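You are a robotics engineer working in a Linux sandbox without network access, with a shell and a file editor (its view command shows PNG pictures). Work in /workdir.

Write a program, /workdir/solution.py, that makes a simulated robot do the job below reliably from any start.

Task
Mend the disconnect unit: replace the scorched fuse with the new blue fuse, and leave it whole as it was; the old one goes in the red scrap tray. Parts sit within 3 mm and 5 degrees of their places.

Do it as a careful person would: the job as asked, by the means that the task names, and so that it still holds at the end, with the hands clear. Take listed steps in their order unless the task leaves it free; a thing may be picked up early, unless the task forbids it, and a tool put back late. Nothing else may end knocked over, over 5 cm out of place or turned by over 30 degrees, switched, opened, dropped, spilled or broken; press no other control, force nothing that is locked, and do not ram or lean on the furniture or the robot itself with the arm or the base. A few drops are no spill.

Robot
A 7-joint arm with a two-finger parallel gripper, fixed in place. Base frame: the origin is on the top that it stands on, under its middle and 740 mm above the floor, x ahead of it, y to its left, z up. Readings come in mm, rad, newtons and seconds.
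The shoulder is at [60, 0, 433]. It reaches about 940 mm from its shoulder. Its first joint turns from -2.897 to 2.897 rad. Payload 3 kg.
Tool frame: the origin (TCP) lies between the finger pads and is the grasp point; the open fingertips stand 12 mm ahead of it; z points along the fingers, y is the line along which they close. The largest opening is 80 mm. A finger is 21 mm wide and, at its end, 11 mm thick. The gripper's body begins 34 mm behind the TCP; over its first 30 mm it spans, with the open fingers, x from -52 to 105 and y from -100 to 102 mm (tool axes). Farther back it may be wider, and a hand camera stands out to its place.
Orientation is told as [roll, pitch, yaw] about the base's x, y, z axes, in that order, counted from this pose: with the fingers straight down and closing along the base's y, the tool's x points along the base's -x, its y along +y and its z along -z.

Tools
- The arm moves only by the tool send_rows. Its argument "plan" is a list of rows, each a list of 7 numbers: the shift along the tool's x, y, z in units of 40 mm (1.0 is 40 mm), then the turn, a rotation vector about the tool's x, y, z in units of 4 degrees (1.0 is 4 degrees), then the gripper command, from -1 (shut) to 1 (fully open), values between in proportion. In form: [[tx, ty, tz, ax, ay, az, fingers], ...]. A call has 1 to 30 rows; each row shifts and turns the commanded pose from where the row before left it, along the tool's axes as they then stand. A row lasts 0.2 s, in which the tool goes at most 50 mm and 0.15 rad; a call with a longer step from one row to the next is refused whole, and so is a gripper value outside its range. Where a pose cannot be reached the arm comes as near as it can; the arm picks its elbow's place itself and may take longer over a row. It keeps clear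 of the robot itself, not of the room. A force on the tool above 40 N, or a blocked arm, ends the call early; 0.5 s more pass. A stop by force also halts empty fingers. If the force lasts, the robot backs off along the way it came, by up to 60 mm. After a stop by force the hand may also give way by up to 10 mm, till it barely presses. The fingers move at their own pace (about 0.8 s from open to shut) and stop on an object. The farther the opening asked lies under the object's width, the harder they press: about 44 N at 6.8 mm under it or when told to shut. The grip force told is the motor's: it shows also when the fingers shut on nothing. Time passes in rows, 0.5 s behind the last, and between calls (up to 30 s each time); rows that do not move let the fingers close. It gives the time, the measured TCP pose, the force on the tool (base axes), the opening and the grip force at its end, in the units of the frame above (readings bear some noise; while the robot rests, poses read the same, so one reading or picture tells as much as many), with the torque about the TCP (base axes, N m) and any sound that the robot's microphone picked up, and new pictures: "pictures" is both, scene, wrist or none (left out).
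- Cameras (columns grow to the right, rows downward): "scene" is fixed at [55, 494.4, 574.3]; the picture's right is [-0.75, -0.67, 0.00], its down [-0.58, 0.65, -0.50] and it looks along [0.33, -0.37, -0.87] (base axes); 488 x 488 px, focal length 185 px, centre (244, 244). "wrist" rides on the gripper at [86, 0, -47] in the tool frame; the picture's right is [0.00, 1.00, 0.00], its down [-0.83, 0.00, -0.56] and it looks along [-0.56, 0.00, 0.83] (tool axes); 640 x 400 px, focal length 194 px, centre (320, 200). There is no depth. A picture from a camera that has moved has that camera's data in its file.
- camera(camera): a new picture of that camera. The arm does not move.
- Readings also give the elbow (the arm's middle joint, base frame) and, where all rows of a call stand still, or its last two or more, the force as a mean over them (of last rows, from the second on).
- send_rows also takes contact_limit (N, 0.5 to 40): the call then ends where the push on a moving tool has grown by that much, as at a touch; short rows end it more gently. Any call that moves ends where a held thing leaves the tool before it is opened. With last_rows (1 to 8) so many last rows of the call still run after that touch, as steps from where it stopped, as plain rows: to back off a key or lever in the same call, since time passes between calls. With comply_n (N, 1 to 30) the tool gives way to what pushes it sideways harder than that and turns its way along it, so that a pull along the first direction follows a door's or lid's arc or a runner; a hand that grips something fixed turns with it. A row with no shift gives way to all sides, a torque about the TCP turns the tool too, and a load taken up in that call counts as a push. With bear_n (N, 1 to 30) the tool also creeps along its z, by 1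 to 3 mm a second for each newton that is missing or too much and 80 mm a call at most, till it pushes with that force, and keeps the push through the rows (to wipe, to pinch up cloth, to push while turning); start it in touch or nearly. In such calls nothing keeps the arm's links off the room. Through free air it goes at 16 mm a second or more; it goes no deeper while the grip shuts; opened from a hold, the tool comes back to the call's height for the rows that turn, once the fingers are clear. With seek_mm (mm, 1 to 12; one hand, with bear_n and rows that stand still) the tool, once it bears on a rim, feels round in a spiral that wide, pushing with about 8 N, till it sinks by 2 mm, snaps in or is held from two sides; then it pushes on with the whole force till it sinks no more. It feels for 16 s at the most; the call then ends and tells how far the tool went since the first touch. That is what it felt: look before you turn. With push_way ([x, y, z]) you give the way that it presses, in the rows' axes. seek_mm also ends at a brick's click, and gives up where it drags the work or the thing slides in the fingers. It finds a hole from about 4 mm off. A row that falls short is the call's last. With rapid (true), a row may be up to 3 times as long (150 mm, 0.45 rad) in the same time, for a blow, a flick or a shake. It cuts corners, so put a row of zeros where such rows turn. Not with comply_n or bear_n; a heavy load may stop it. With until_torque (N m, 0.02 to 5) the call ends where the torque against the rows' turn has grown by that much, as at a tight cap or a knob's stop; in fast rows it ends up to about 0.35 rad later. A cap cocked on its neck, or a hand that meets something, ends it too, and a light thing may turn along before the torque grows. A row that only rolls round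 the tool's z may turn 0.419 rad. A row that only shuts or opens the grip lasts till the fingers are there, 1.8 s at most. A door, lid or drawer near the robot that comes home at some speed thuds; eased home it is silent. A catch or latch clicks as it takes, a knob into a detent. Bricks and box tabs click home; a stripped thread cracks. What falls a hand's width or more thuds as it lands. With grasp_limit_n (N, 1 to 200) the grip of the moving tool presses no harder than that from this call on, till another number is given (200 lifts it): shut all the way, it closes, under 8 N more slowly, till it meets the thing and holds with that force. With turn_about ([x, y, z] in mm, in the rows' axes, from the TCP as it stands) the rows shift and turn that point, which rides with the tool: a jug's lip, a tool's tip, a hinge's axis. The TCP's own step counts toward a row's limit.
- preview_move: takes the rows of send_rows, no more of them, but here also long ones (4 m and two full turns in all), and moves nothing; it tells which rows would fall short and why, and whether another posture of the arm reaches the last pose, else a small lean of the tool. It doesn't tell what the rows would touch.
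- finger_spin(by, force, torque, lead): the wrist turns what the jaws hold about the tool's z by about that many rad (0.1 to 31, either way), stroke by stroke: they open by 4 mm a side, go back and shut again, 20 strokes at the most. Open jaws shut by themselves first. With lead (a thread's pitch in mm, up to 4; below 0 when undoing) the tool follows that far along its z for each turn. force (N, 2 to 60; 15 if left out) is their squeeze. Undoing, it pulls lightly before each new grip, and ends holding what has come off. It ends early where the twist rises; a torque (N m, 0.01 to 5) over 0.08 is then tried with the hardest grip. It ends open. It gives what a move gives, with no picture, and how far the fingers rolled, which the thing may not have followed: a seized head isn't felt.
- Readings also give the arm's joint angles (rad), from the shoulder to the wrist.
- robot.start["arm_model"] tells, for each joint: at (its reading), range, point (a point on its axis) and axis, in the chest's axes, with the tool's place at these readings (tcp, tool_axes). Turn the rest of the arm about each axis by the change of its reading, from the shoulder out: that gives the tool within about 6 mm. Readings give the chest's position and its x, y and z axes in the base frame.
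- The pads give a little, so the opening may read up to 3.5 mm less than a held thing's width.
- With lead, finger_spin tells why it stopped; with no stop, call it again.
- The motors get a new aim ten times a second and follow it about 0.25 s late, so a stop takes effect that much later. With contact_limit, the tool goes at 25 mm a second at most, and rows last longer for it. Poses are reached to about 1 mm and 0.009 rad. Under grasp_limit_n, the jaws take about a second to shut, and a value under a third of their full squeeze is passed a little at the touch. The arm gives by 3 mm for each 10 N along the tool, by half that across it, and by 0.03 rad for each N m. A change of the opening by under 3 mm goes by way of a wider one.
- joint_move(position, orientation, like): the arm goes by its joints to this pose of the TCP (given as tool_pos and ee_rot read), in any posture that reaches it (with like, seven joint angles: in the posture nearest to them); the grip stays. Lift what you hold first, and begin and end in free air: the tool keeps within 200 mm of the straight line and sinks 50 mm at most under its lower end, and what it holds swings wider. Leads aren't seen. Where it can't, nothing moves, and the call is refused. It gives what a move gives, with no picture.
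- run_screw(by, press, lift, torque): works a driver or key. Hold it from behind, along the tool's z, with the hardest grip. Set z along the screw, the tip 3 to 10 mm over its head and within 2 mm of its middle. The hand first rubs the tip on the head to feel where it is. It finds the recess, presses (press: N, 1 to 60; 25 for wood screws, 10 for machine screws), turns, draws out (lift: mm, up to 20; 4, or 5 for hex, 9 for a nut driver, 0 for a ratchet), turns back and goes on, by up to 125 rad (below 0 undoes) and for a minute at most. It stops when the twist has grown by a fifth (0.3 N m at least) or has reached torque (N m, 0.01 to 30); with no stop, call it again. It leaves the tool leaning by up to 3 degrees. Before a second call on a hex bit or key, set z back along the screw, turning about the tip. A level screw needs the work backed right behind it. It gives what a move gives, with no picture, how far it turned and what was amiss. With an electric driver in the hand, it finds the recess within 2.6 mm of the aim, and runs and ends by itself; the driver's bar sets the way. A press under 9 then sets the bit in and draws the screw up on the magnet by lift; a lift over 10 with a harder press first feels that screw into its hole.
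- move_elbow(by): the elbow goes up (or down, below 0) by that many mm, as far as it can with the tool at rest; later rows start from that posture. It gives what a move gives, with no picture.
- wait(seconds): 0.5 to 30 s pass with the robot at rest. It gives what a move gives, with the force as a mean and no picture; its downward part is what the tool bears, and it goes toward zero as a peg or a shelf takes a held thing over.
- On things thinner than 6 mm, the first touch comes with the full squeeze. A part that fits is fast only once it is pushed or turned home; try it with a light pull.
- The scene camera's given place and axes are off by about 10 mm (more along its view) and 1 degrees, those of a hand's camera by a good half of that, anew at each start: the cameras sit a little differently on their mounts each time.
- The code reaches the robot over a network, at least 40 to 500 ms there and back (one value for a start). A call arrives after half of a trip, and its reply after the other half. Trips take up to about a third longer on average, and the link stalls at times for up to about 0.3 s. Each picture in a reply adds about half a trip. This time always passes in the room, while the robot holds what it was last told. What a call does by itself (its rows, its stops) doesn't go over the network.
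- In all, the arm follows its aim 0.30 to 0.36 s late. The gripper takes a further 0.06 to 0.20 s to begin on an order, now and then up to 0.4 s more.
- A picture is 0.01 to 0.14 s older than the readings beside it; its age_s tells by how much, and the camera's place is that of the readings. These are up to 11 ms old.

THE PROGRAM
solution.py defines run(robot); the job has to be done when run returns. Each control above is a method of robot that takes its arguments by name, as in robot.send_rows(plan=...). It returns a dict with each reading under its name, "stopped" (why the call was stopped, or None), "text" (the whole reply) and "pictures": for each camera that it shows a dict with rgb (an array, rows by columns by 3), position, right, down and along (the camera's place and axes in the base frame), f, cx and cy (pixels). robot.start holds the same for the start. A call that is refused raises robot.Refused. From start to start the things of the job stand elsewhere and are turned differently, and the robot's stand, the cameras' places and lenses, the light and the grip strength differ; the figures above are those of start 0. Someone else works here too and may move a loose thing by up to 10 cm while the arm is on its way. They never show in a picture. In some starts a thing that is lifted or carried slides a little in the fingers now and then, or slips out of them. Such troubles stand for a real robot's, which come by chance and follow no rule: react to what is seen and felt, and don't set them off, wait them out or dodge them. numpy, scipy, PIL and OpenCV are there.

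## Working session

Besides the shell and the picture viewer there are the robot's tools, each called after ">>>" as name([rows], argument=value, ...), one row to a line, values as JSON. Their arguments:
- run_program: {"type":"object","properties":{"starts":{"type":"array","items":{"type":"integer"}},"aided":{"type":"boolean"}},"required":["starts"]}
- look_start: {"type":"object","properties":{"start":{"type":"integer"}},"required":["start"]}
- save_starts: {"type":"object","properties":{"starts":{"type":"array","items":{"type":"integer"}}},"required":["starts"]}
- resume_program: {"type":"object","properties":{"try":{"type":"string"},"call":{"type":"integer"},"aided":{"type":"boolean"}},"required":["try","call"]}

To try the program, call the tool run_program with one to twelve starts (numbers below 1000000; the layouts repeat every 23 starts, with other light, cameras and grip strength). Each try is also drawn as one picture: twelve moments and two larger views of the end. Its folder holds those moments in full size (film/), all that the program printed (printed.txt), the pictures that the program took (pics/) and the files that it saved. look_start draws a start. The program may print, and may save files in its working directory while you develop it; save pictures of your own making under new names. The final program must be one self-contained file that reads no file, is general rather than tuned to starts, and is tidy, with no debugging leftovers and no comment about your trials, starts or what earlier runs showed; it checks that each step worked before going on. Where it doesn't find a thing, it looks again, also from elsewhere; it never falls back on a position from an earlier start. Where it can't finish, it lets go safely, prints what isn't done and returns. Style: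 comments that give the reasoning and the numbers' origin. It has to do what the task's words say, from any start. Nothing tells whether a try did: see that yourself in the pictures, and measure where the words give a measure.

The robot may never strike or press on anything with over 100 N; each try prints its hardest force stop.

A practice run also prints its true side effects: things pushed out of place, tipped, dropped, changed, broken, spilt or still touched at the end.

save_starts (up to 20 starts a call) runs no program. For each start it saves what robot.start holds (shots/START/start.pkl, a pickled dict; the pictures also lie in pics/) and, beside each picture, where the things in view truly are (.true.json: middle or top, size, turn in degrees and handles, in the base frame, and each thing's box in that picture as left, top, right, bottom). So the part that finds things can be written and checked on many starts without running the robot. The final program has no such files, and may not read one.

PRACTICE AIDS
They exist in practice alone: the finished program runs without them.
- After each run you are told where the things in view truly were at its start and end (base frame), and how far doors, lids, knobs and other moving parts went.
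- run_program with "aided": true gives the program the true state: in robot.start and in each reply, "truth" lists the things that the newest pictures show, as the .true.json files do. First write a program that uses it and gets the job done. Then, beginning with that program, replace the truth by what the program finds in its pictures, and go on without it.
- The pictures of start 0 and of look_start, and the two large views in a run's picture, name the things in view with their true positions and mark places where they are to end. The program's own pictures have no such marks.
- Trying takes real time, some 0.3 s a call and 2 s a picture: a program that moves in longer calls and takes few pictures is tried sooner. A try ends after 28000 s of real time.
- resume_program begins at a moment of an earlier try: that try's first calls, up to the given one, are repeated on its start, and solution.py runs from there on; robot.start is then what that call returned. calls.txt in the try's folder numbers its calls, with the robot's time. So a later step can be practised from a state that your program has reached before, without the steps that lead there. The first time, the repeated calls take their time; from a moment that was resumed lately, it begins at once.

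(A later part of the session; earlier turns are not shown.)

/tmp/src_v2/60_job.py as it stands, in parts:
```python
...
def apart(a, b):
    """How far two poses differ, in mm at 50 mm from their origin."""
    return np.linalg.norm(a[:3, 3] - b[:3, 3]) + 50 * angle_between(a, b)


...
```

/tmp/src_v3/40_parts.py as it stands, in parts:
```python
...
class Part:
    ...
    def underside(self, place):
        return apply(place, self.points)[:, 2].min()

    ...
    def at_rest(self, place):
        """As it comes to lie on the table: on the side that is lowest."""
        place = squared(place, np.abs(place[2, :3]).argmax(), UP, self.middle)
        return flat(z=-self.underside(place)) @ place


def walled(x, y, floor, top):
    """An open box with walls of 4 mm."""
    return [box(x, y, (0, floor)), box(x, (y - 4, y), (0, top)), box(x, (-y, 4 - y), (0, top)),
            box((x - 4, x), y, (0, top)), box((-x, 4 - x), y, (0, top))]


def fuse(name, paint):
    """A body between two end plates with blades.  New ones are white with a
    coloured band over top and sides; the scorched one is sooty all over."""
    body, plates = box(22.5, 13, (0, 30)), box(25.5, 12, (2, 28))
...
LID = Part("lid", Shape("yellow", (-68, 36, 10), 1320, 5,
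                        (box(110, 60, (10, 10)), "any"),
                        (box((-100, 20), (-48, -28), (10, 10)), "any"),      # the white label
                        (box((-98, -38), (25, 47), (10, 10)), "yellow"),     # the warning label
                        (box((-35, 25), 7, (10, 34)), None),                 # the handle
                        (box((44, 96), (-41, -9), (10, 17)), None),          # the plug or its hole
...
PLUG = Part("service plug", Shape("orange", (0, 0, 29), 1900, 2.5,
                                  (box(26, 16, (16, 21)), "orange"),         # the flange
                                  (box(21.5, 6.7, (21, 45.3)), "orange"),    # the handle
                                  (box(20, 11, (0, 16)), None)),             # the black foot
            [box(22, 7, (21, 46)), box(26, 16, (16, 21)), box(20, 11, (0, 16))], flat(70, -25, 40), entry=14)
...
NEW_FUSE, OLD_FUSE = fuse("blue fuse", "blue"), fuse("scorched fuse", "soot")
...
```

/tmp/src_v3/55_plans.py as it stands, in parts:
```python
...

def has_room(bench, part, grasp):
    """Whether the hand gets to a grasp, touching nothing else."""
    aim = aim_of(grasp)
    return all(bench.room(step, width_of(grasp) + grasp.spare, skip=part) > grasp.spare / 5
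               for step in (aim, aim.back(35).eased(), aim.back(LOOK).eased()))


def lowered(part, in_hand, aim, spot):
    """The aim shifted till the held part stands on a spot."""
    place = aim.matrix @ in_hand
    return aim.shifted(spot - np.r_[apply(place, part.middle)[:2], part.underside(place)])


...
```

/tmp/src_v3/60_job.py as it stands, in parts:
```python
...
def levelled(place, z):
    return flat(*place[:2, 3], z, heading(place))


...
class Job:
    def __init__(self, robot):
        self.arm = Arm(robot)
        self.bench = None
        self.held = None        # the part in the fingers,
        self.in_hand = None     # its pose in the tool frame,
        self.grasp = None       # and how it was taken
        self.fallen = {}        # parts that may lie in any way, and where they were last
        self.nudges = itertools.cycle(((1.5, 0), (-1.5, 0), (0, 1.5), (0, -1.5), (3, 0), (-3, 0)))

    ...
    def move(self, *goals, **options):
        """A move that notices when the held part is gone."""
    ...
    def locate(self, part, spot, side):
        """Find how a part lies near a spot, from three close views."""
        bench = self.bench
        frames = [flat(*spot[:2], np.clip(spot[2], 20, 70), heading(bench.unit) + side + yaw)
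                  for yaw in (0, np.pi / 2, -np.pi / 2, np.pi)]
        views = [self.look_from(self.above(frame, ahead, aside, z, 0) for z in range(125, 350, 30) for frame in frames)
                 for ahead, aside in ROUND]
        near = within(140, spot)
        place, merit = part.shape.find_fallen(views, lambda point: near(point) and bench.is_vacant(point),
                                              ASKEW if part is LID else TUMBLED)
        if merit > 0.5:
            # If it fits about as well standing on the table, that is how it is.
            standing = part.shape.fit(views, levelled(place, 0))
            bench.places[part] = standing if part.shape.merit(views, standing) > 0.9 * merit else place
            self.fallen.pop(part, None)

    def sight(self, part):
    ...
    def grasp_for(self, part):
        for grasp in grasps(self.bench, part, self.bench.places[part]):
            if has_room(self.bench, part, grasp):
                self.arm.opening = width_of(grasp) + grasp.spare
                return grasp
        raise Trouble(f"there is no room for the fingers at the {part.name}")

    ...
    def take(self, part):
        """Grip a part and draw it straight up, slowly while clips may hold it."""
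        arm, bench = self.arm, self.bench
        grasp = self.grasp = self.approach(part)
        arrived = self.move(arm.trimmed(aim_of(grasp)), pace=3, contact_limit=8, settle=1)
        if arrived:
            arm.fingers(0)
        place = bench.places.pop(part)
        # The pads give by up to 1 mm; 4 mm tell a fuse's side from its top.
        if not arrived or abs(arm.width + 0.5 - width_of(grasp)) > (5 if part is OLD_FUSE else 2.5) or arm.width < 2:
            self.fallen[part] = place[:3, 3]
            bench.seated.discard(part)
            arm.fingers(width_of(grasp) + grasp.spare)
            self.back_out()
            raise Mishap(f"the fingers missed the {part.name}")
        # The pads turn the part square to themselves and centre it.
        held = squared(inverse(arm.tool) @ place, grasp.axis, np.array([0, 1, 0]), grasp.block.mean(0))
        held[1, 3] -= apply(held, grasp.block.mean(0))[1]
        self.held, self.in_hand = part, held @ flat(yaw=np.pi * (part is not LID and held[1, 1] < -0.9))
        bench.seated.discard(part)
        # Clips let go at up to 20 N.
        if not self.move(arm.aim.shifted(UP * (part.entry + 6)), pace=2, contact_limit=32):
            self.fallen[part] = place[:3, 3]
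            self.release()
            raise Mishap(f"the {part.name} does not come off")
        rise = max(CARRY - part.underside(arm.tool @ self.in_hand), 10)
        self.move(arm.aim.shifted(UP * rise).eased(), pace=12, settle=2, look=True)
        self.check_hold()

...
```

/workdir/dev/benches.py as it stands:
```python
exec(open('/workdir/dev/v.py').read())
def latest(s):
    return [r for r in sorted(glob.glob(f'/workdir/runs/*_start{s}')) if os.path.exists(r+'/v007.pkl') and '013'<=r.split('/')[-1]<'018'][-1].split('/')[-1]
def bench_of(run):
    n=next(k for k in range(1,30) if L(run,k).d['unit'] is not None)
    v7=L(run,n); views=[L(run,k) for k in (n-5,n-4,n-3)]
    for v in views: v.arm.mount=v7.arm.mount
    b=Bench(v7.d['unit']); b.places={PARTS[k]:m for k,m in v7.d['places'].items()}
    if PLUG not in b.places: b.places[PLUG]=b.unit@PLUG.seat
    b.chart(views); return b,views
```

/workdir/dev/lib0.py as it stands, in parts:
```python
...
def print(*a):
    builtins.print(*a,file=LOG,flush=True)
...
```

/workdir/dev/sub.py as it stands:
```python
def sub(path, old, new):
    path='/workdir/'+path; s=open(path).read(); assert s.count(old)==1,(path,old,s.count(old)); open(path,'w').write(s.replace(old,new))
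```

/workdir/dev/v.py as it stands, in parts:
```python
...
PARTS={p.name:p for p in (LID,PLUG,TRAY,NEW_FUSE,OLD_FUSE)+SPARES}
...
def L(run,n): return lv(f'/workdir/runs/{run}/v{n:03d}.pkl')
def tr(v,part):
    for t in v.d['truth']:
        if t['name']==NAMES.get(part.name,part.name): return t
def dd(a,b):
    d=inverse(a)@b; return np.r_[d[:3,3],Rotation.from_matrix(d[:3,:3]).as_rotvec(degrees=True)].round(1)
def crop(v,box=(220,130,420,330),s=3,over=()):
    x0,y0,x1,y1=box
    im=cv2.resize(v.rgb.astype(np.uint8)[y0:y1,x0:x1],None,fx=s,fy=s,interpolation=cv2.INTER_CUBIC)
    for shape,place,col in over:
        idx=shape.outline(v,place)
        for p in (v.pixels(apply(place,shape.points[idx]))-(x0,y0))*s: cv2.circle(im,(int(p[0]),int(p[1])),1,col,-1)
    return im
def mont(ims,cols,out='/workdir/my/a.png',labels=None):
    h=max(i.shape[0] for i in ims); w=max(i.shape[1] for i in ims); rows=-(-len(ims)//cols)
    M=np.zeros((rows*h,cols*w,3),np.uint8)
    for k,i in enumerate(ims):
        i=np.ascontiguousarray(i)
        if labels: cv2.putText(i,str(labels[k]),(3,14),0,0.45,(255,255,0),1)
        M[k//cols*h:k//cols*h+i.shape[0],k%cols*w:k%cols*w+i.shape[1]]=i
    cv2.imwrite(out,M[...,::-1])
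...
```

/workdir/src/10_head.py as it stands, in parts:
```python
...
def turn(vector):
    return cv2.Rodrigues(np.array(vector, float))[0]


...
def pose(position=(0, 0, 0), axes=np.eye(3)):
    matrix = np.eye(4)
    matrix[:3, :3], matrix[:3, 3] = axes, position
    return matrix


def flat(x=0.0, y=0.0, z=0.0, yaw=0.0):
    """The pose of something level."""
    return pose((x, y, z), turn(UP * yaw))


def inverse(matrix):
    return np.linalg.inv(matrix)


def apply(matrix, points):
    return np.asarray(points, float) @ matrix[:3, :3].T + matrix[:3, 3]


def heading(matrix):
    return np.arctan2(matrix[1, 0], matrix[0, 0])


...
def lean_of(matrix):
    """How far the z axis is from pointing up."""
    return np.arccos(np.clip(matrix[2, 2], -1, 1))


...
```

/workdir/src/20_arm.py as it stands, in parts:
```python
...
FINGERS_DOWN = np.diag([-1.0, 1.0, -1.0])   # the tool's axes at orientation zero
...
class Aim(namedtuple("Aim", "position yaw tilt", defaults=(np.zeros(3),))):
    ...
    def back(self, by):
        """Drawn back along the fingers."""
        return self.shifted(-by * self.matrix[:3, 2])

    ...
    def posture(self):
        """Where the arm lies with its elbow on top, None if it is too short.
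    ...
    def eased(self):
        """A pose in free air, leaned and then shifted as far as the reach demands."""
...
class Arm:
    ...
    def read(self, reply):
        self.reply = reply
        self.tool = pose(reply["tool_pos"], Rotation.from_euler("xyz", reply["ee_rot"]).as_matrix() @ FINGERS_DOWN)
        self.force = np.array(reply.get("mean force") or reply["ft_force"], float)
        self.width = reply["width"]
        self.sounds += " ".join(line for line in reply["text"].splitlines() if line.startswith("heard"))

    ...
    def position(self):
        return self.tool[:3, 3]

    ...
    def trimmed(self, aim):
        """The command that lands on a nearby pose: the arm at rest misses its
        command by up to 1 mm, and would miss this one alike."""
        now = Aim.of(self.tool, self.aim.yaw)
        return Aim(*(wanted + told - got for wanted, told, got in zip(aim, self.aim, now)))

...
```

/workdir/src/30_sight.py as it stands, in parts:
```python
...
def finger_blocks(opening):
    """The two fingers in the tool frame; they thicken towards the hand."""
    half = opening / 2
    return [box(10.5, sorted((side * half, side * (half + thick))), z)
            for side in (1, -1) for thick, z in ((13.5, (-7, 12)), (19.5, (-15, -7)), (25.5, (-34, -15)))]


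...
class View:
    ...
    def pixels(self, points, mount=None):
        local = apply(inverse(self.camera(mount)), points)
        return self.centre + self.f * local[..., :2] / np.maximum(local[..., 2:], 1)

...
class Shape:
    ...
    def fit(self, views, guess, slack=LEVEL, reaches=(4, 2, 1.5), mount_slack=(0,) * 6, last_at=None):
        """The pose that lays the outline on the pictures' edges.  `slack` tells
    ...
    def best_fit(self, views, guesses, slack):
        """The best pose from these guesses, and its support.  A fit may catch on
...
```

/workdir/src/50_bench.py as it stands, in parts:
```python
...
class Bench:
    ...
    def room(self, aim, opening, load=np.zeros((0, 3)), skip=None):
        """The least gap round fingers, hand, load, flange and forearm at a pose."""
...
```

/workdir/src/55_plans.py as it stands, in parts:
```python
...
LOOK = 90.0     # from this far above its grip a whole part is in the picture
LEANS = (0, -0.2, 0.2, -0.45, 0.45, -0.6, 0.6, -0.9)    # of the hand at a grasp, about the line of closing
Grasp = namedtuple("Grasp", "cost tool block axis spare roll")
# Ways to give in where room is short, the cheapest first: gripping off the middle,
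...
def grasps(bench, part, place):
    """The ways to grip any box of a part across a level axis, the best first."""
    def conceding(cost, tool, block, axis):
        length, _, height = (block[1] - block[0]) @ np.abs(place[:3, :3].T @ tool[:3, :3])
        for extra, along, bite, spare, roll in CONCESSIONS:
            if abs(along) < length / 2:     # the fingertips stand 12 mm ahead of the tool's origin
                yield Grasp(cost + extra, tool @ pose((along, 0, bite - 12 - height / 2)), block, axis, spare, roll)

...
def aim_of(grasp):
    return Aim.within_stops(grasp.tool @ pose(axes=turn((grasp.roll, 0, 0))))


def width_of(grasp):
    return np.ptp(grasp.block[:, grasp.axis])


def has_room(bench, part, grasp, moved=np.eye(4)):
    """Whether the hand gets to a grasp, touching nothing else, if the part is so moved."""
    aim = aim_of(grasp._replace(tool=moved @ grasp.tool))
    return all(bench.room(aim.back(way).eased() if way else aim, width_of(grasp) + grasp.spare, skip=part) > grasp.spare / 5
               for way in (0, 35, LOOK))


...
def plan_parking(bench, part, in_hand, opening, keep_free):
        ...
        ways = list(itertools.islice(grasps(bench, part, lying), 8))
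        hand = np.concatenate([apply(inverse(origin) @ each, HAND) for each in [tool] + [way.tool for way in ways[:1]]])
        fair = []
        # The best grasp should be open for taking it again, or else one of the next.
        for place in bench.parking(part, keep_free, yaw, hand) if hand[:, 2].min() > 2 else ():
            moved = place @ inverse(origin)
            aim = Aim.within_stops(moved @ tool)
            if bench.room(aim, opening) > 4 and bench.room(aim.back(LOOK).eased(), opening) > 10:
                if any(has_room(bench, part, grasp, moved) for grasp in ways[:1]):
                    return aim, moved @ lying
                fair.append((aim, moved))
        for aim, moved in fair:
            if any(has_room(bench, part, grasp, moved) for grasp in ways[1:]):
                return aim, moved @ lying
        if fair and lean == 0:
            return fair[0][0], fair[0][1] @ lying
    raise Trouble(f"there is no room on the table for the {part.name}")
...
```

>>> run_program(starts=[21,22,1,5,10,13], aided=true)

```text
start 21: the program ran to its end; ended at 656 s after 189 calls; force stops 0; side effects: none; picture: runs/023_start21/film.png
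truly, at the start (base frame, mm): blue fuse middle [571.0, 33.0, 15.0], turned 76.0 degrees; grey lid middle [502.0, 106.0, 61.0], turned 45.0 degrees; orange service plug middle [569.0, 138.0, 63.0], turned 45.0 degrees; red scrap tray top [310.0, 107.0, 4.0], turned 43.0 degrees
truly, at the end (base frame, mm): grey lid middle [502.0, 106.0, 61.0], turned 45.0 degrees; orange service plug middle [569.0, 138.0, 63.0], turned 45.0 degrees; scorched fuse middle [310.0, 106.0, 19.0], turned 44.0 degrees; red scrap tray top [310.0, 107.0, 4.0], turned 43.0 degrees; yellow fuse middle [707.0, 240.0, 15.0], turned 45.0 degrees; green fuse middle [594.0, 354.0, 15.0], turned 45.0 degrees; red scrap tray middle [310.0, 107.0, 18.0], turned 43.0 degrees; leaflet middle [286.0, 365.0, 133.0], turned 44.0 degrees
The fingers missed the blue fuse; trying again.
The fingers missed the blue fuse; trying again.
The service plug slipped out of the fingers; trying again.

start 22: the program ran to its end; ended at 348 s after 116 calls; force stops 0; side effects: none; picture: runs/023_start22/film.png
truly, at the start (base frame, mm): blue fuse middle [383.0, 183.0, 15.0], turned -23.0 degrees; grey lid middle [361.0, 318.0, 61.0], turned 45.0 degrees; orange service plug middle [428.0, 350.0, 63.0], turned 45.0 degrees; red scrap tray top [245.0, 416.0, 4.0], turned 41.0 degrees; yellow fuse middle [566.0, 452.0, 15.0], turned 45.0 degrees
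truly, at the end (base frame, mm): grey lid middle [361.0, 318.0, 61.0], turned 45.0 degrees; orange service plug middle [428.0, 350.0, 63.0], turned 45.0 degrees; scorched fuse middle [245.0, 416.0, 19.0], turned 41.0 degrees; red scrap tray top [245.0, 416.0, 4.0], turned 41.0 degrees; yellow fuse middle [566.0, 452.0, 15.0], turned 45.0 degrees; red scrap tray middle [245.0, 416.0, 18.0], turned 41.0 degrees; green fuse middle [453.0, 566.0, 15.0], turned 45.0 degrees; leaflet middle [180.0, 677.0, 133.0], turned 32.0 degrees
The service plug slipped out of the fingers; trying again.

start 1: the program ran to its end; ended at 472 s after 142 calls; force stops 0; side effects: none; picture: runs/023_start1/film.png
truly, at the start (base frame, mm): blue fuse middle [374.0, 443.0, 15.0], turned -98.0 degrees; grey lid middle [431.0, 247.0, 61.0], turned 45.0 degrees; orange service plug middle [499.0, 279.0, 63.0], turned 45.0 degrees; red scrap tray top [244.0, 239.0, 4.0], turned 46.0 degrees; red scrap tray middle [244.0, 239.0, 18.0], turned 46.0 degrees
truly, at the end (base frame, mm): grey lid middle [431.0, 247.0, 61.0], turned 45.0 degrees; orange service plug middle [499.0, 279.0, 63.0], turned -135.0 degrees; scorched fuse middle [244.0, 239.0, 19.0], turned -135.0 degrees; red scrap tray top [244.0, 239.0, 4.0], turned 46.0 degrees; yellow fuse middle [636.0, 382.0, 15.0], turned 45.0 degrees; green fuse middle [523.0, 495.0, 15.0], turned 45.0 degrees; red scrap tray middle [244.0, 239.0, 18.0], turned 46.0 degrees
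The service plug slipped out of the fingers; trying again.
The service plug slipped out of the fingers; trying again.

start 5: the program ran to its end; ended at 848 s after 194 calls; force stops 0; side effects: none; picture: runs/023_start5/film.png
truly, at the start (base frame, mm): blue fuse middle [329.0, 545.0, 15.0], turned -66.0 degrees; grey lid middle [361.0, 318.0, 61.0], turned 45.0 degrees; orange service plug middle [428.0, 350.0, 63.0], turned 45.0 degrees; red scrap tray top [240.0, 431.0, 4.0], turned 39.0 degrees; leaflet middle [118.0, 614.0, 133.0], turned 34.0 degrees; red scrap tray middle [240.0, 431.0, 18.0], turned 39.0 degrees
truly, at the end (base frame, mm): blue fuse middle [329.0, 545.0, 15.0], turned -66.0 degrees; grey lid middle [361.0, 318.0, 61.0], turned 45.0 degrees; orange service plug middle [525.0, 528.0, 14.0], turned -45.0 degrees; red scrap tray top [240.0, 431.0, 4.0], turned 39.0 degrees; green fuse middle [453.0, 566.0, 15.0], turned 45.0 degrees; yellow fuse middle [566.0, 452.0, 15.0], turned 45.0 degrees; red scrap tray middle [240.0, 431.0, 18.0], turned 39.0 degrees; leaflet middle [118.0, 614.0, 133.0], turned 34.0 degrees
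The service plug slipped out of the fingers; trying again.
Stopped: the service plug can't be got to its place.  Not done: pull the service plug; take the lid off; scrap the scorched fuse; fit the blue fuse; put the lid back; put the service plug back.

start 10: the program ran to its end; ended at 541 s after 162 calls; force stops 0; side effects: none; picture: runs/023_start10/film.png
truly, at the start (base frame, mm): blue fuse middle [261.0, 636.0, 15.0], turned -167.0 degrees; grey lid middle [180.0, 480.0, 61.0], turned 90.0 degrees; orange service plug middle [205.0, 550.0, 63.0], turned 90.0 degrees; red scrap tray top [41.0, 416.0, 4.0], turned 84.0 degrees; leaflet middle [-157.0, 438.0, 133.0], turned 92.0 degrees; red scrap tray middle [41.0, 416.0, 18.0], turned 84.0 degrees; green fuse middle [70.0, 720.0, 15.0], turned 90.0 degrees
truly, at the end (base frame, mm): grey lid middle [180.0, 480.0, 61.0], turned 90.0 degrees; orange service plug middle [205.0, 550.0, 63.0], turned -90.0 degrees; scorched fuse middle [42.0, 415.0, 19.0], turned 84.0 degrees; red scrap tray top [41.0, 416.0, 4.0], turned 84.0 degrees; yellow fuse middle [230.0, 720.0, 15.0], turned 90.0 degrees; green fuse middle [70.0, 720.0, 15.0], turned 90.0 degrees; red scrap tray middle [41.0, 416.0, 18.0], turned 84.0 degrees; leaflet middle [-157.0, 438.0, 133.0], turned 92.0 degrees
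The service plug slipped out of the fingers; trying again.
The service plug slipped out of the fingers; trying again.

start 13: the program ran to its end; ended at 527 s after 155 calls; force stops 0; side effects: none; picture: runs/023_start13/film.png
truly, at the start (base frame, mm): blue fuse middle [599.0, 42.0, 15.0], turned -83.0 degrees; grey lid middle [537.0, 141.0, 61.0], turned 45.0 degrees; orange service plug middle [605.0, 173.0, 63.0], turned 45.0 degrees; red scrap tray top [392.0, 234.0, 4.0], turned 66.0 degrees; leaflet middle [343.0, 460.0, 133.0], turned 46.0 degrees; red scrap tray middle [392.0, 234.0, 18.0], turned 66.0 degrees
truly, at the end (base frame, mm): grey lid middle [537.0, 141.0, 61.0], turned 45.0 degrees; orange service plug middle [605.0, 173.0, 63.0], turned -135.0 degrees; scorched fuse middle [391.0, 235.0, 19.0], turned 67.0 degrees; red scrap tray top [392.0, 234.0, 4.0], turned 66.0 degrees; yellow fuse middle [743.0, 276.0, 15.0], turned 45.0 degrees; green fuse middle [631.0, 388.0, 15.0], turned 48.0 degrees; red scrap tray middle [392.0, 234.0, 18.0], turned 66.0 degrees; leaflet middle [343.0, 460.0, 133.0], turned 46.0 degrees
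The service plug slipped out of the fingers; trying again.
The service plug slipped out of the fingers; trying again.
```

```bash
cd /workdir && python dev/stat.py 023 | cut -c1-190
```

```text
/023_start1 471.5 c142  end; real 379 cpu 59
       60.8 c13  INJECT service plug [ 1.37 -7.13 0. ] [-37.55 42.45 0. ] 118.03899929815724
      107.2 c24  find_fallen support 0.79
      107.2 c24  -> at [ 73. -35. 76.] [ 46.2 -29.5 68. 51.1 70.5 38.8] truth-est [-0.4 0.9 0.2] yaw 0.9 tilt 85 vs 85
      127.8 c27  -> cost 72 w 44.0 spare 5 roll 0 tool in part [ 0. 18.6 42.2 -25.5 25.5 87.4]
      138.3 c31  service plug False hold [  6.9   0.   -6.3  25.2 -25.2 -87.4] truth-est [-0.2 -0.1
      160.5 c38  -> True [221.2 36.6 41.1 -4.2 32. 14.6] lean 32 left at 0
      256.6 c68  -> cost 6 w 26.0 spare 18 roll 0 tool in part [-11. 0. 22. 0. 0. 0.]
     slide blue fuse: (-10,8,0) (-10,10,5)
     slide lid: (-4,9,0) (-4,13,1)
      375.1 c114 INJECT service plug [37.85 52.22 0. ] [ 1.76 10.03 0. ] 119.75705166093516
      418.8 c125 find_fallen support 0.87
      418.8 c125 -> at [244. 65. 25.] [245.5 64.8 0. 0. 0. 91.3] truth-est [ 0.1 -0. 0. ] yaw -0.2
/023_start5 847.9 c194  end; real 774 cpu 259
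       62.7 c13  INJECT service plug [29.9 49.45 0. ] [ 25.85 -17.41 0. ] 122.72258383858266
      108.8 c24  find_fallen support 0.88
      108.8 c24  -> at [156. 52. 12.] [ 149.9 24.2 20.6 -107.2 13.2 -8.6] truth-est [ 0.5 -0.7 0.9] yaw -0.5 tilt 109 vs 108
      125.2 c26  -> cost 158 w 44.0 spare 18 roll 0 tool in part [ -0. -16.2 39.8 82.2 -82.2 59.9]
      136.4 c30  service plug False hold [-43.3  -0.   32.2 -82.2  82.2 -59.9] truth-est [ 0.3 -1.5
      197.7 c43  find_fallen support 0.98
      197.7 c43  -> at [272. 33. 11.] [243.7 33.7 21.6 83.5 82.7 58. ] truth-est [-0.3 0.5 1.2] yaw -0.1 tilt 109 vs 109
      208.7 c45  -> cost 140 w 52.0 spare 18 roll 0 tool in part [ -0. 7.5 15.9 -83.4 -83.4 -59. ]
      219.9 c49  service plug False hold [-17.9   0.   35.5  83.4  83.4  58.9] truth-est [0.2 0.7 1
      278.7 c62  find_fallen support 0.97
      278.7 c62  -> at [281. 198. 12.] [254.7 206.6 20.6 91.7 68.7 50.5] truth-est [0.7 1. 0.4] yaw 0.6 tilt 109 vs 109
      293.0 c64  -> cost 140 w 52.0 spare 18 roll 0 tool in part [ 0. 7.5 16. -82.8 -82.8 -59.4]
      304.3 c68  service plug False hold [-17.5   0.   35.6  82.9  82.9  59.4] truth-est [-0.5  2. 
      364.8 c81  find_fallen support 0.99
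      364.8 c81  -> at [271. 31. 11.] [242.5 31.2 21.5 83.1 83.8 58.2] truth-est [0.4 0.6 0.9] yaw -0.0 tilt 109 vs 110
      375.1 c83  -> cost 140 w 52.0 spare 18 roll 0 tool in part [ -0. 7.4 15.8 -83.6 -83.6 -58.8]
      386.4 c87  service plug False hold [-18.8  -0.   38.2  83.7  83.7  58.6] truth-est [0.7 0.6 0
      445.6 c100 find_fallen support 0.99
      445.6 c100 -> at [281. 196. 13.] [255.2 205.4 21.6 91.7 70.9 49.5] truth-est [-0. 0.4 0.3] yaw -0.4 tilt 109 vs 110
      459.7 c102 -> cost 140 w 52.0 spare 18 roll 0 tool in part [ -0. 7.4 15.8 -83.8 -83.8 -58.6]
      471.0 c106 service plug False hold [-17.3   0.   37.3  84.   84.   58.4] truth-est [0.6 0.4 0
      530.2 c119 find_fallen support 1.00
      530.2 c119 -> at [270. 33. 10.] [241.1 33. 21.6 83.3 84. 58.3] truth-est [-0. 0.7 0.9] yaw -0.1 tilt 109 vs 110
      540.8 c121 -> cost 140 w 52.0 spare 18 roll 0 tool in part [ 0. 7.4 15.8 -83.7 -83.7 -58.7]
      551.7 c125 service plug False hold [-18.3  -0.   35.9  83.7  83.7  58.7] truth-est [0.3 0.5 0
      610.2 c138 find_fallen support 0.36
      610.2 c138 -> at [283. 197. 11.] False
      634.7 c142 find_fallen support 0.98
      634.7 c142 -> at [254. 205. 16.] [256.5 204.9 20.9 91.5 69.7 49.3] truth-est [-0.5 0.9 0.4] yaw 0.5 tilt 109 vs 109
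      645.5 c144 -> cost 140 w 52.0 spare 18 roll 0 tool in part [ 0. 7.5 15.9 -83.2 -83.2 -59. ]
      656.8 c148 service plug False hold [-16.8  -0.   36.4  83.   83.   59.2] truth-est [ 0.3  1. 
      716.9 c161 find_fallen support 0.97
      716.9 c161 -> at [269. 32. 11.] [241. 31.8 21.6 83.5 83.6 58.7] truth-est [-0.2 0.6 1. ] yaw 0.0 tilt 109 vs 110
      727.6 c163 -> cost 140 w 52.0 spare 18 roll 0 tool in part [ -0. 7.4 15.8 -83.6 -83.6 -58.8]
      739.0 c167 service plug False hold [-16.5  -0.   36.4  83.5  83.5  58.8] truth-est [0.3 0.9 0
      797.2 c180 find_fallen support 0.95
      797.2 c180 -> at [283. 199. 10.] [254.4 205.8 20.5 90.7 69.9 49.7] truth-est [-0. 1.2 0.8] yaw -0.0 tilt 109 vs 109
      811.3 c182 -> cost 140 w 52.0 spare 18 roll 0 tool in part [ -0. 7.5 15.9 -82.9 -82.9 -59.3]
      822.6 c186 service plug False hold [-18.3  -0.   36.2  83.   83.   59.3] truth-est [0.  0.6 0
023_start10 541.2 c162  end; real 491 cpu 95
       66.6 c13  INJECT service plug [-24.73 -27.97 0. ] [29.7 -2.52 0. ] 122.12324216984908
      114.7 c24  find_fallen support 0.77
      114.7 c24  -> at [ 73. -10. 76.] [72.9 -6.1 53.1 0.9 0.3 -4.8] truth-est [-0.2 0.2 0.9] yaw -0.2
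      342.0 c107 INJECT service plug [-75.84 -4.28 0. ] [12.12 33.57 0. ] 121.60502700310984
      395.4 c119 find_fallen support 0.77
      395.4 c119 -> at [147. 204. 31.] [120.2 210.6 27.5 133.6 -11.5 114.1] truth-est [1.2 0.6 0.1] yaw 10.7 tilt 99 vs 99
      412.7 c122 -> cost 59 w 14.0 spare 10 roll 0.2 tool in part [15.6 0. 40.8 0. 64.8 0. ]
      424.1 c126 service plug False hold [ 28.3  -0.    4.   -0.  -64.5   0. ] truth-est [ 2.5 -0.4
      446.9 c133 -> True [ 97.6 128. 48.5 0. 50.1 0. ] lean 50 left at 14
      484.5 c139 find_fallen support 0.98
      484.5 c139 -> at [100. 127. 23.] [100.2 127.8 -1.7 -0. 0.4 0.7] truth-est [-0.5 -0. 1.7] yaw 0.3
023_start13 526.8 c155  end; real 471 cpu 88
       62.1 c13  INJECT service plug [-1.51 33.53 0. ] [33.29 56.43 0. ] 122.4430382827478
      111.2 c24  find_fallen support 0.91
      111.2 c24  -> at [84. -1. 67.] [88. 9.8 52.8 0.3 0.8 17.1] truth-est [0.2 0.2 1.2] yaw -0.2
      341.4 c107 INJECT service plug [48.95 76.03 0. ] [ 3. -21.75 0. ] 117.02714973044957
      386.0 c118 find_fallen support 0.90
      386.0 c118 -> at [275. 137. 37.] [246.2 139.1 28.5 1.3 100.2 -1.4] truth-est [-0.8 0.1 0.7] yaw -1.4 tilt 99 vs 100
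      402.7 c121 -> cost 78 w 14.0 spare 18 roll 0 tool in part [ -20.3 0. 33.9 -125.9 -0. 128.6]
      414.1 c125 service plug False hold [ 33.1   0.   16.7   0.  -88.8  -0. ] truth-est [ 1.3 -0.4
      439.4 c133 -> True [141.2 178.8 48.9 23.6 56.9 -40.7] lean 60 left at 28
      480.1 c139 find_fallen support 0.97
      480.1 c139 -> at [142. 177. 24.] [143.4 178.1 -2.3 0.7 -0. -44.7] truth-est [ 0.1 -0.3 2.3] yaw -0.4
023_start21 656.3 c189  end; real 602 cpu 166
      153.7 c49  -> cost 10 w 26.0 spare 5 roll 0 tool in part [-5. 0. 22. 0. 0. -0.]
      162.2 c53  Mishap('the fingers missed the blue fuse')
      206.5 c59  find_fallen support 0.68
      206.5 c59  -> at [ -3. -99. 20.] [ -3. -100.4 0. 0. 0. 30.9] truth-est [ 0.2 -0. 0. ] yaw 0.1
      219.5 c61  -> cost 10 w 26.0 spare 5 roll 0 tool in part [-5. 0. 22. 0. 0. -0.]
      228.2 c65  Mishap('the fingers missed the blue fuse')
      272.5 c71  find_fallen support 0.58
      272.5 c71  -> at [ -3. -100. 19.] [ 6.4 -114.6 12.7 -91.7 -23.7 21.1] truth-est [-1.3 -3.5 1.7] yaw 2.7 tilt 0 vs 94
      286.7 c73  -> cost 83 w 51.0 spare 18 roll 0 tool in part [ 0. -17.9 6.3 63.7 63.7 -72.7]
      296.9 c77  blue fuse False hold [  2.3   0.    1.2 -63.7 -63.7  72.7] truth-est [ 0.9 -7.5
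      315.9 c84  -> True [-225.8 -21.8 20.4 75.4 9.9 -148.3] lean 54 left at 29
      365.2 c91  find_fallen support 0.63
      365.2 c91  -> at [-209. -23. 27.] [-191.3 -18.5 18. -72.1 -99.4 67.2] truth-est [ 1.2 -1.2 2. ] yaw -0.2 tilt 90 vs 111
      378.2 c93  -> cost 77 w 51.0 spare 18 roll 0 tool in part [ -0. -17.2 19.1 59.4 59.4 -75.1]
      388.3 c97  blue fuse False hold [ 15.2   0.    0.4 -59.3 -59.3  75.1] truth-est [-0.2 -1. 
      406.5 c104 -> True [-299. -28. 32. -0. 47.9 -0. ] lean 48 left at 29
      451.3 c110 find_fallen support 0.69
      451.3 c110 -> at [-310. -30. 0.] [-308. -29.5 0. 0. 0. 90.6] truth-est [-0.5 0.3 0. ] yaw -0.5
      570.7 c161 INJECT service plug [ 22.75 -16.02 0. ] [-20. -27.59 0. ] 120.00536886562332
      612.6 c172 find_fallen support 0.97
      612.6 c172 -> at [257. -3. 24.] [258.1 -2.4 -1.6 0.2 -0.1 7.8] truth-est [ 0.7 -0.1 1.6] yaw 0.3
023_start22 348.2 c116  end; real 288 cpu 45
      262.6 c89  INJECT service plug [-41.96 -4.1 0. ] [-8.27 -0.77 0. ] 115.80117354170949
      304.6 c100 find_fallen support 0.96
      304.6 c100 -> at [150. 47. 27.] [150. 47.7 -2.1 -0.6 -0.3 -21.2] truth-est [ 0.1 -0.2 2.1] yaw 0.1
```

```bash
cd /workdir && sed -n '/take blue fuse/,/c73/p' runs/023_start21/log.txt | cut -c1-220 | head -70; grep -n "c5[0-3]\b" runs/023_start21/calls.txt | head; sed -n 49,56p runs/023_start21/calls.txt | cut -c1-300
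```

```text
 146.1 c47   take blue fuse
 146.1 c47     approach blue fuse
 150.3 c48       sight blue fuse
 150.3 c48         view 14 q5 0.73 miss [ 1.1  0.6  0.3  0.  -0.2  0.4]
 150.3 c48         -> True [  -2.7 -100.2    0.     0.     0.    30.4] truth-est [-0.2 -0.1  0. ] yaw 0.7
 153.7 c49       view 15 q5 0.85 miss [ 0.7  0.9 -0.7 -0.1 -0.   0.1]
 153.7 c49       there 112 of 128
 153.7 c49       -> cost 10 w 26.0 spare 5 roll 0 tool in part [-5.  0. 22.  0.  0. -0.]
 156.4 c50     ! stopped in row 10: the force on the tool changed by as much as was asked; the commanded pose now lies on the r [] F [ 0.5 -0.5  0.5] w 30.7 z 26.3
 162.2 c53     EXC Mishap('the fingers missed the blue fuse')
 162.2 c53   survey
 166.5 c54     view 16 q5 -0.11 miss [ 1.   3.1  2.   0.3 -0.5 -0. ]
 171.0 c55     view 17 q5 0.22 miss [-1.7  1.3 -0.6 -0.   0.2  0.2]
 173.9 c56     view 18 q5 -0.07 miss [-1.8  0.1  0.7  0.2  0.2  0.1]
 173.9 c56     -> 
            scorched fuse [-135.2  135.3    4.    -1.1] truth-est [-0.7  0.3  0. ] yaw 0.2 
            yellow fuse [239.4 -49.7   0.  179.3] truth-est [-0.3  0.2  0. ] yaw 0.8 
            lid [ 71.3 129.3   0.    0.2] truth-est [-0.1  0.2  0. ] yaw -0.1 
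            service plug [ 250.    31.6    0.  -179. ] truth-est [-1.7  0.2  0. ] yaw -1.0 
            green fuse [ 239.3  111.1    0.  -179.2] truth-est [-1.   0.5  0. ] yaw -0.8 
            scrap tray [-136.   135.3    0.   178.5] truth-est [-0.8 -1.1  0.5] yaw -0.4
 173.9 c56   locate blue fuse
 201.8 c57     view 19 q5 0.57 miss [ 1.3  2.4  0.7  0.5 -0.1 -0. ]
 204.1 c58     view 20 q5 0.54 miss [ 0.8  0.6 -0.2  0.5 -0.1 -0. ]
 206.5 c59     view 21 q5 0.53 miss [ 0.6  0.3 -0.3  0.5 -0.1 -0. ]
 206.5 c59     find_fallen support 0.68
 206.5 c59     -> at [ -3. -99.  20.] [  -3.  -100.4    0.     0.     0.    30.9] truth-est [ 0.2 -0.   0. ] yaw 0.1
 206.5 c59   take blue fuse
 206.5 c59     approach blue fuse
 216.1 c60       sight blue fuse
 216.1 c60         view 22 q5 0.52 miss [ 0.3  1.7  0.6  0.4 -0.2 -0. ]
 216.1 c60         -> True [  -2.8 -100.     0.     0.     0.    29.9] truth-est [-0.2 -0.4  0. ] yaw 1.1
 219.5 c61       view 23 q5 0.61 miss [-1.7  0.   1.   0.3 -0.1 -0. ]
 219.5 c61       there 112 of 127
 219.5 c61       -> cost 10 w 26.0 spare 5 roll 0 tool in part [-5.  0. 22.  0.  0. -0.]
 222.5 c62     ! stopped in row 11: the force on the tool changed by as much as was asked; the commanded pose now lies on the r [] F [-0.1 -0.5  0.9] w 30.7 z 26.8
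 228.2 c65     EXC Mishap('the fingers missed the blue fuse')
 228.2 c65   survey
 232.5 c66     view 24 q5 -0.05 miss [-1.7  0.2 -0.1  0.2 -0.1 -0.1]
 237.0 c67     view 25 q5 0.11 miss [-0.7 -0.5  0.3 -0.   0.1  0.1]
 239.9 c68     view 26 q5 -0.03 miss [-1.6  0.2  0.3 -0.   0.1  0.2]
 239.9 c68     -> 
            scorched fuse [-135.2  135.3    4.    -1.1] truth-est [-0.7  0.3  0. ] yaw 0.2 
            yellow fuse [239.8 -49.7   0.  179.1] truth-est [0.1 0.2 0. ] yaw 1.0 
            lid [ 71.3 129.2   0.    0.1] truth-est [-0.   0.3  0. ] yaw -0.1 
            service plug [ 250.    31.6    0.  -178.9] truth-est [-1.7  0.2  0. ] yaw -1.0 
            green fuse [239.3 110.6   0.    1.9] truth-est [ 1. -0.  0.] yaw -1.8 
            scrap tray [-136.3  135.1    0.    -1.3] truth-est [1.1 1.3 0.5] yaw -0.6
 239.9 c68   locate blue fuse
 267.8 c69     view 27 q5 0.36 miss [-0.7  0.7  0.1  0.   0.1 -0. ]
 270.1 c70     view 28 q5 0.35 miss [ 0.2 -0.3  0.2  0.   0.1 -0. ]
 272.5 c71     view 29 q5 0.34 miss [-0.6 -0.2 -0.2  0.   0.1 -0. ]
 272.5 c71     find_fallen support 0.58
 272.5 c71     -> at [  -3. -100.   19.] [   6.4 -114.6   12.7  -91.7  -23.7   21.1] truth-est [-1.3 -3.5  1.7] yaw 2.7 tilt 0 vs 94
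 272.5 c71   take blue fuse
 272.5 c71     approach blue fuse
 283.2 c72       sight blue fuse
 283.2 c72         view 30 q5 0.83 miss [ 0.8  0.3  0.4 -0.1 -0.2 -0.1]
 283.2 c72         there 138 of 164
 283.2 c72         -> True [   6.4 -114.6   12.7  -91.7  -23.7   21.1] truth-est [-1.3 -3.5  1.7] yaw 2.7 tilt 0 vs 94
 286.7 c73       view 31 q5 0.93 miss [-0.3 -0.4  0.  -0.1 -0.2 -0.1]
 365.2 c91   take blue fuse
 365.2 c91     approach blue fuse
 375.4 c92       sight blue fuse
 375.4 c92         view 38 q5 1.69 miss [ 0.3  0.  -0.  -0.  -0.1  0.1]
 375.4 c92         there 114 of 166
 375.4 c92         -> True [-191.3  -18.5   18.   -72.1  -99.4   67.2] truth-est [ 1.2 -1.2  2. ] yaw -0.2 tilt 90 vs 111
 378.2 c93       view 39 q5 1.92 miss [ 0.3 -0.  -0.8 -0.  -0.1  0.1]
 378.2 c93       there 120 of 163
 378.2 c93       -> cost 77 w 51.0 spare 18 roll 0 tool in part [ -0.  -17.2  19.1  59.4  59.4 -75.1]
49 153.7 s send_rows
50 156.4 s send_rows
51 158.4 s send_rows
52 160.1 s send_rows
53 162.2 s send_rows
54 166.5 s send_rows
55 171.0 s send_rows
56 173.9 s send_rows
```

```bash
cd /workdir && export OMP_NUM_THREADS=1 && python - <<'E'
exec(open('/workdir/dev/v.py').read())
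R='023_start21'
ims=[]
for n in (14,15,27,28,29,38):
    v=L(R,n); t=tr(v,NEW_FUSE); c=v.pixels(np.array([t['centre']]))[0].astype(int)
    w=65 if n not in (15,) else 130
    ims.append(cv2.resize(crop(v,(max(c[0]-w,0),max(c[1]-w,0),c[0]+w,c[1]+w),3),(390,390)))
    if n==15:
        print(apply(inverse(v.tool),t['centre']), t['yaw'], np.degrees(heading(v.tool)), dd(v.d['unit'],v.tool@pose(axes=FINGERS_DOWN)))
mont(ims,3)
E
```

```text
[-5.54 -1.09 35.7 ] 76.0 -104.7706414993229 [  -8.1 -102.3   50.7    0.1    0.    30.3]
```

View /workdir/my/a.png

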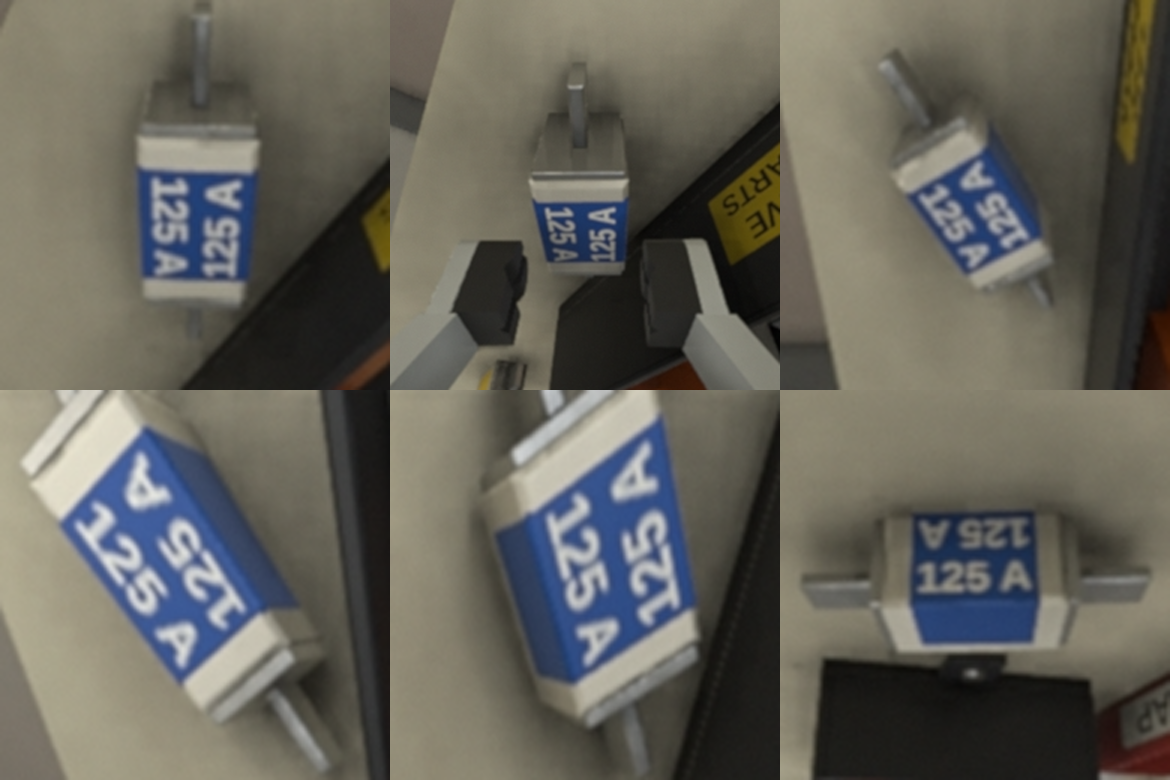

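```bash
cd /workdir && export OMP_NUM_THREADS=1 && grep -n "set_down" -A8 runs/023_start5/log.txt | grep -E "\-> (True|False) \[" | cut -c1-150 | head -4; grep -E "view|find_fallen|cost" runs/023_start5/log.txt | sed -n 14,40p | cut -c1-80; cat > /tmp/t.py <<'E'
exec(open('/workdir/dev/benches.py').read())
R='023_start5'
b,views=bench_of(R); part=PLUG
for n in range(15,45):
    v=L(R,n); P=v.d['places'].get(PLUG.name)
    if P is None or v.d['held'] or lean_of(P)<1 or n>1 and L(R,n-1).d['places'].get(PLUG.name) is not None: continue
    b.places={PARTS[k]:m for k,m in v.d['places'].items()}; b.seated={LID,OLD_FUSE}
    gs=list(itertools.islice(grasps(b,part,P),6))
    print(n,dd(b.unit,P),'under',part.underside(P))
    for g in gs[:4]:
        a=aim_of(g); p=a.posture()
        print('   ',round(g.cost),g.spare,g.roll,[round(b.room(a.back(w).eased() if w else a,52+g.spare,skip=part),1) for w in (0,35,90)],p and np.array(p[:4]),a.position[2].round(1))
E
python /tmp/t.py
```

```text
51- 160.8 c37       -> True [285.4  32.   27.4   0.    0.    0. ] lean 0 left at 108
82- 241.9 c56       -> True [272.3 201.   24.6   0.    0.  -15. ] lean 0 left at 110
113- 327.8 c75       -> True [259.8  32.   24.3   0.    0.   -0. ] lean 0 left at 109
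144- 408.5 c94       -> True [273.3 200.7  22.1   0.    0.  -15. ] lean 0 left at 110
 108.8 c24     view 13 q5 -0.03 miss [-0.5  1.5  1.6 -0.1  0.  -0.3]
 108.8 c24     find_fallen support 0.88
 120.2 c25         view 14 q5 -0.37 miss [-0.3  0.7  0.4  0.   0.1 -0. ]
 125.2 c26       view 15 q5 -0.41 miss [-1.2  0.6  0.9  0.   0.1 -0. ]
 125.2 c26       -> cost 158 w 44.0 spare 18 roll 0 tool in part [ -0.  -16.2  3
 165.7 c38     view 16 q5 0.01 miss [ 0.1 -0.3 -0.8 -0.  -0.2 -0.1]
 170.4 c39     view 17 q5 -0.09 miss [-1.  -1.   0.5 -0.2  0.1 -0. ]
 173.5 c40     view 18 q5 0.03 miss [-0.8  0.   0.3 -0.2  0.1 -0. ]
 192.5 c41     view 19 q5 -0.04 miss [-0.3 -0.3  0.6  0.2  0.3 -0.3]
 195.0 c42     view 20 q5 -0.05 miss [ 0.   0.9  0.9 -0.1  0.3  0. ]
 197.7 c43     view 21 q5 -0.04 miss [-0.   0.1  1.2  0.1  0.1 -0.2]
 197.7 c43     find_fallen support 0.98
 205.6 c44         view 22 q5 -0.03 miss [-0.6 -0.9  0.5  0.1  0.3 -0. ]
 208.7 c45       view 23 q5 -0.04 miss [-0.2 -0.6 -0.4  0.1  0.3 -0. ]
 208.7 c45       -> cost 140 w 52.0 spare 18 roll 0 tool in part [ -0.    7.5  1
 246.8 c57     view 24 q5 0.00 miss [ 2.3 -0.4  1.4 -0.  -0.3 -0.1]
 251.6 c58     view 25 q5 -0.05 miss [ 0.3 -0.5  1.  -0.2  0.2 -0.4]
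 254.6 c59     view 26 q5 0.01 miss [ 1.3  1.2  0.3  0.2  0.1 -0.3]
 273.5 c60     view 27 q5 0.01 miss [-1.2 -1.4  0.3 -0.2 -0.1 -0.1]
 276.0 c61     view 28 q5 0.00 miss [ 2.  -0.7  0.5  0.  -0.1  0.1]
 278.7 c62     view 29 q5 0.00 miss [ 0.8 -0.1  1.6 -0.2 -0.3 -0.3]
 278.7 c62     find_fallen support 0.97
 289.9 c63         view 30 q5 0.04 miss [ 0.8  1.3  0.6 -0.1 -0.1 -0.1]
 293.0 c64       view 31 q5 0.04 miss [ 0.9 -0.2  0.8 -0.1 -0.1 -0.1]
 293.0 c64       -> cost 140 w 52.0 spare 18 roll 0 tool in part [  0.    7.5  1
 332.5 c76     view 32 q5 0.01 miss [-0.5 -3.   0.4 -0.4  0.  -0.2]
 337.2 c77     view 33 q5 -0.07 miss [ 1.4 -0.2  0.1 -0.  -0.1 -0.2]
15 [ 149.9   24.2   20.6 -107.2   13.2   -8.6] under -1.3205512781809396
    66 18 0 [-inf, -inf, -inf] [1.   1.6  0.94 2.55] 21.6
    69 18 0 [-inf, -inf, -inf] [1.   1.62 0.93 2.55] 24.4
    70 10 0 [-inf, -inf, -inf] [1.   1.6  0.94 2.55] 21.6
    72 18 0 [-inf, -inf, -inf] [1.01 1.6  0.95 2.54] 26.6
23 [243.7  33.7  21.6  83.5  82.7  58. ] under -0.6952854358585547
    68 18 0 [-inf, np.float64(21.0), np.float64(61.2)] None 22.1
    71 18 0 [-inf, np.float64(22.0), np.float64(62.6)] None 25.0
    71 18 0 [-inf, np.float64(19.4), np.float64(56.8)] None 19.3
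    72 10 0 [-inf, np.float64(24.2), np.float64(62.8)] None 22.1
31 [254.7 206.6  20.6  91.7  68.7  50.5] under -1.7765623668303405
    68 18 0 [-inf, np.float64(16.0), np.float64(43.7)] None 21.3
    70 18 0 [-inf, np.float64(18.7), np.float64(46.2)] None 24.1
    72 10 0 [-inf, np.float64(18.7), np.float64(45.1)] None 21.3
    74 18 0 [-inf, np.float64(17.5), np.float64(49.1)] None 26.3
39 [242.5  31.2  21.5  83.1  83.8  58.2] under -0.9220417699624157
    69 18 0 [-inf, np.float64(21.7), np.float64(61.1)] None 22.0
    71 18 0 [-inf, np.float64(23.9), np.float64(62.5)] None 24.8
    71 18 0 [-inf, np.float64(21.0), np.float64(56.7)] None 19.1
    73 10 0 [-inf, np.float64(25.2), np.float64(62.6)] None 22.0
```

```bash
cd /workdir && export OMP_NUM_THREADS=1 && python - <<'E'
exec(open('/workdir/dev/sub.py').read())
sub('src/30_sight.py',"(25.5, (-34, -15))","(27, (-34, -15))")
sub('src/55_plans.py','"cost tool block axis spare roll"','"cost tool block axis bite spare roll"')
sub('src/55_plans.py',"block, axis, spare, roll)","block, axis, bite, spare, roll)")
sub('src/55_plans.py','''def has_room(bench, part, grasp, moved=np.eye(4)):
    """Whether the hand gets to a grasp, touching nothing else, if the part is so moved."""
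    aim = aim_of(grasp._replace(tool=moved @ grasp.tool))
    return all(bench.room(aim.back(way).eased() if way else aim, width_of(grasp) + grasp.spare, skip=part) > grasp.spare / 5
               for way in (0, 35, LOOK))
''','''def has_room(bench, part, grasp):
    """Whether the hand gets to a grasp, touching nothing else."""
    aim, opening = aim_of(grasp), width_of(grasp) + grasp.spare
    return all(bench.room(aim.back(way).eased() if way else aim, opening, skip=part) > grasp.spare / 5
               for way in (0, 35, LOOK))


def will_have_room(bench, part, grasp, moved):
    """The same once the part has been moved, should it land up to 5 mm off."""
    return all(has_room(bench, part, grasp._replace(tool=flat(*off) @ moved @ grasp.tool))
               for off in ((5, 0), (-5, 0), (0, 5), (0, -5)))
''')
s=open('src/55_plans.py').read().replace("any(has_room(bench, part, grasp, moved)","any(will_have_room(bench, part, grasp, moved)"); open('src/55_plans.py','w').write(s)
sub('src/60_job.py','''        if merit > 0.5:
            # If it fits about as well standing on the table, that is how it is.
            standing = part.shape.fit(views, levelled(place, 0))
            bench.places[part] = standing if part.shape.merit(views, standing) > 0.9 * merit else place
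            self.fallen.pop(part, None)
''','''        if merit > 0.3:
            # If it fits about as well lying flat on the table, that is how it is.
            resting, support = part.fit_resting(views, place)
            if support > 0.9 * merit or apart(resting, place) < 5:
                place, merit = resting, max(support, merit)
        if merit > 0.5:
            bench.places[part] = flat(z=max(-part.underside(place), 0)) @ place
            self.fallen.pop(part, None)
''')
sub('src/40_parts.py','''        return flat(z=-self.underside(place)) @ place
''','''        return flat(z=-self.underside(place)) @ place

    def fit_resting(self, views, place):
        """The best pose flat on the table near a given one, and its merit.  All four
        long sides are tried, since a fuse's are nearly alike."""
        fits = []
        for quarter in range(4):
            guess = self.at_rest(place @ pose(self.middle, turn((quarter * np.pi / 2, 0, 0))) @ pose(-self.middle))
            upright = np.abs(guess[2, :3]) > 0.5
            fits.append(self.shape.best_fit(views, [guess], np.r_[10 * ~upright, 0.1 * upright]))
        return max(fits, key=lambda found: found[1])
''')
sub('src/60_job.py','''        arrived = self.move(arm.trimmed(aim_of(grasp)), pace=3, contact_limit=8, settle=1)
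        if arrived:
''','''        aim = aim_of(grasp)
        # The back of a finger may meet something on the last bit; 8 mm of bite will do.
        arrived = (self.move(arm.trimmed(aim), pace=3, contact_limit=8, settle=1)
                   or np.linalg.norm(arm.position - aim.position) < grasp.bite - 8)
        if arrived:
''')
sub('src/60_job.py','''            self.fallen[part] = place[:3, 3]
            bench.seated.discard(part)
''','''            self.fallen[part] = place[:3, 3]
            self.missed.append(aim.matrix)
            bench.seated.discard(part)
''')
sub('src/60_job.py','''            if has_room(self.bench, part, grasp):
''','''            if all(apart(aim_of(grasp).matrix, tool) > 3 for tool in self.missed) and has_room(self.bench, part, grasp):
''')
sub('src/60_job.py','''        self.nudges =''','''        self.missed = []        # tool poses at which a grasp failed
        self.nudges =''')
E
cat dev/ff.py
```

```text
# offline test of the fallen finder on all logged locates: ff.py RUNPREFIX...
exec(open('/workdir/dev/v.py').read())
import time,re
def cases(prefixes):
    for pre in prefixes:
        for run in sorted(glob.glob(f'/workdir/runs/{pre}*')):
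            lines=open(run+'/log.txt').read().splitlines(); seen=set()
            for i,l in enumerate(lines):
                m=re.search(r'c\d+ +locate (.*)',l)
                if not m: continue
                ns=[int(x) for k in lines[i+1:i+4] for x in re.findall(r'view (\d+)',k)]
                at=next((re.search(r'-> at \[(.*?)\]',k) for k in lines[i+1:i+7] if '-> at' in k),None)
                if len(ns)==3 and at: yield run.split('/')[-1],ns,PARTS[m.group(1)],np.array(at.group(1).split(),float)
def screens(v,part): 
    b=Bench(v.d['unit']); b.places={PARTS[k]:m for k,m in v.d['places'].items()}; return b
if __name__=='__main__':
  for run,ns,part,at in cases(sys.argv[1:]):
    vs=[L(run,n) for n in ns]
    for v in vs: b=screens(v,part)
    spot=apply(b.unit,at); T=tr(vs[-1],part) or tr(vs[0],part)
    t=time.time(); pl,s=part.shape.find_fallen(vs,lambda p:within(130,spot)(p) and b.covers(p) and b.known_gap(p)>3,ASKEW if part is LID else TUMBLED)
    print(run,ns[0],part.name[:8],'d%3.0f'%(np.linalg.norm((T['centre']-spot)[:2]) if T else -1),'%.2f'%s,'' if pl is None or not T else f"sup {part.shape.support(vs,pl):.2f} {(np.array(T['centre'])-apply(pl,part.middle)).round(1)} tilt {np.degrees(lean_of(pl)):.0f}/{T['tilt']}",'%.0fs'%(time.time()-t),flush=True)
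```

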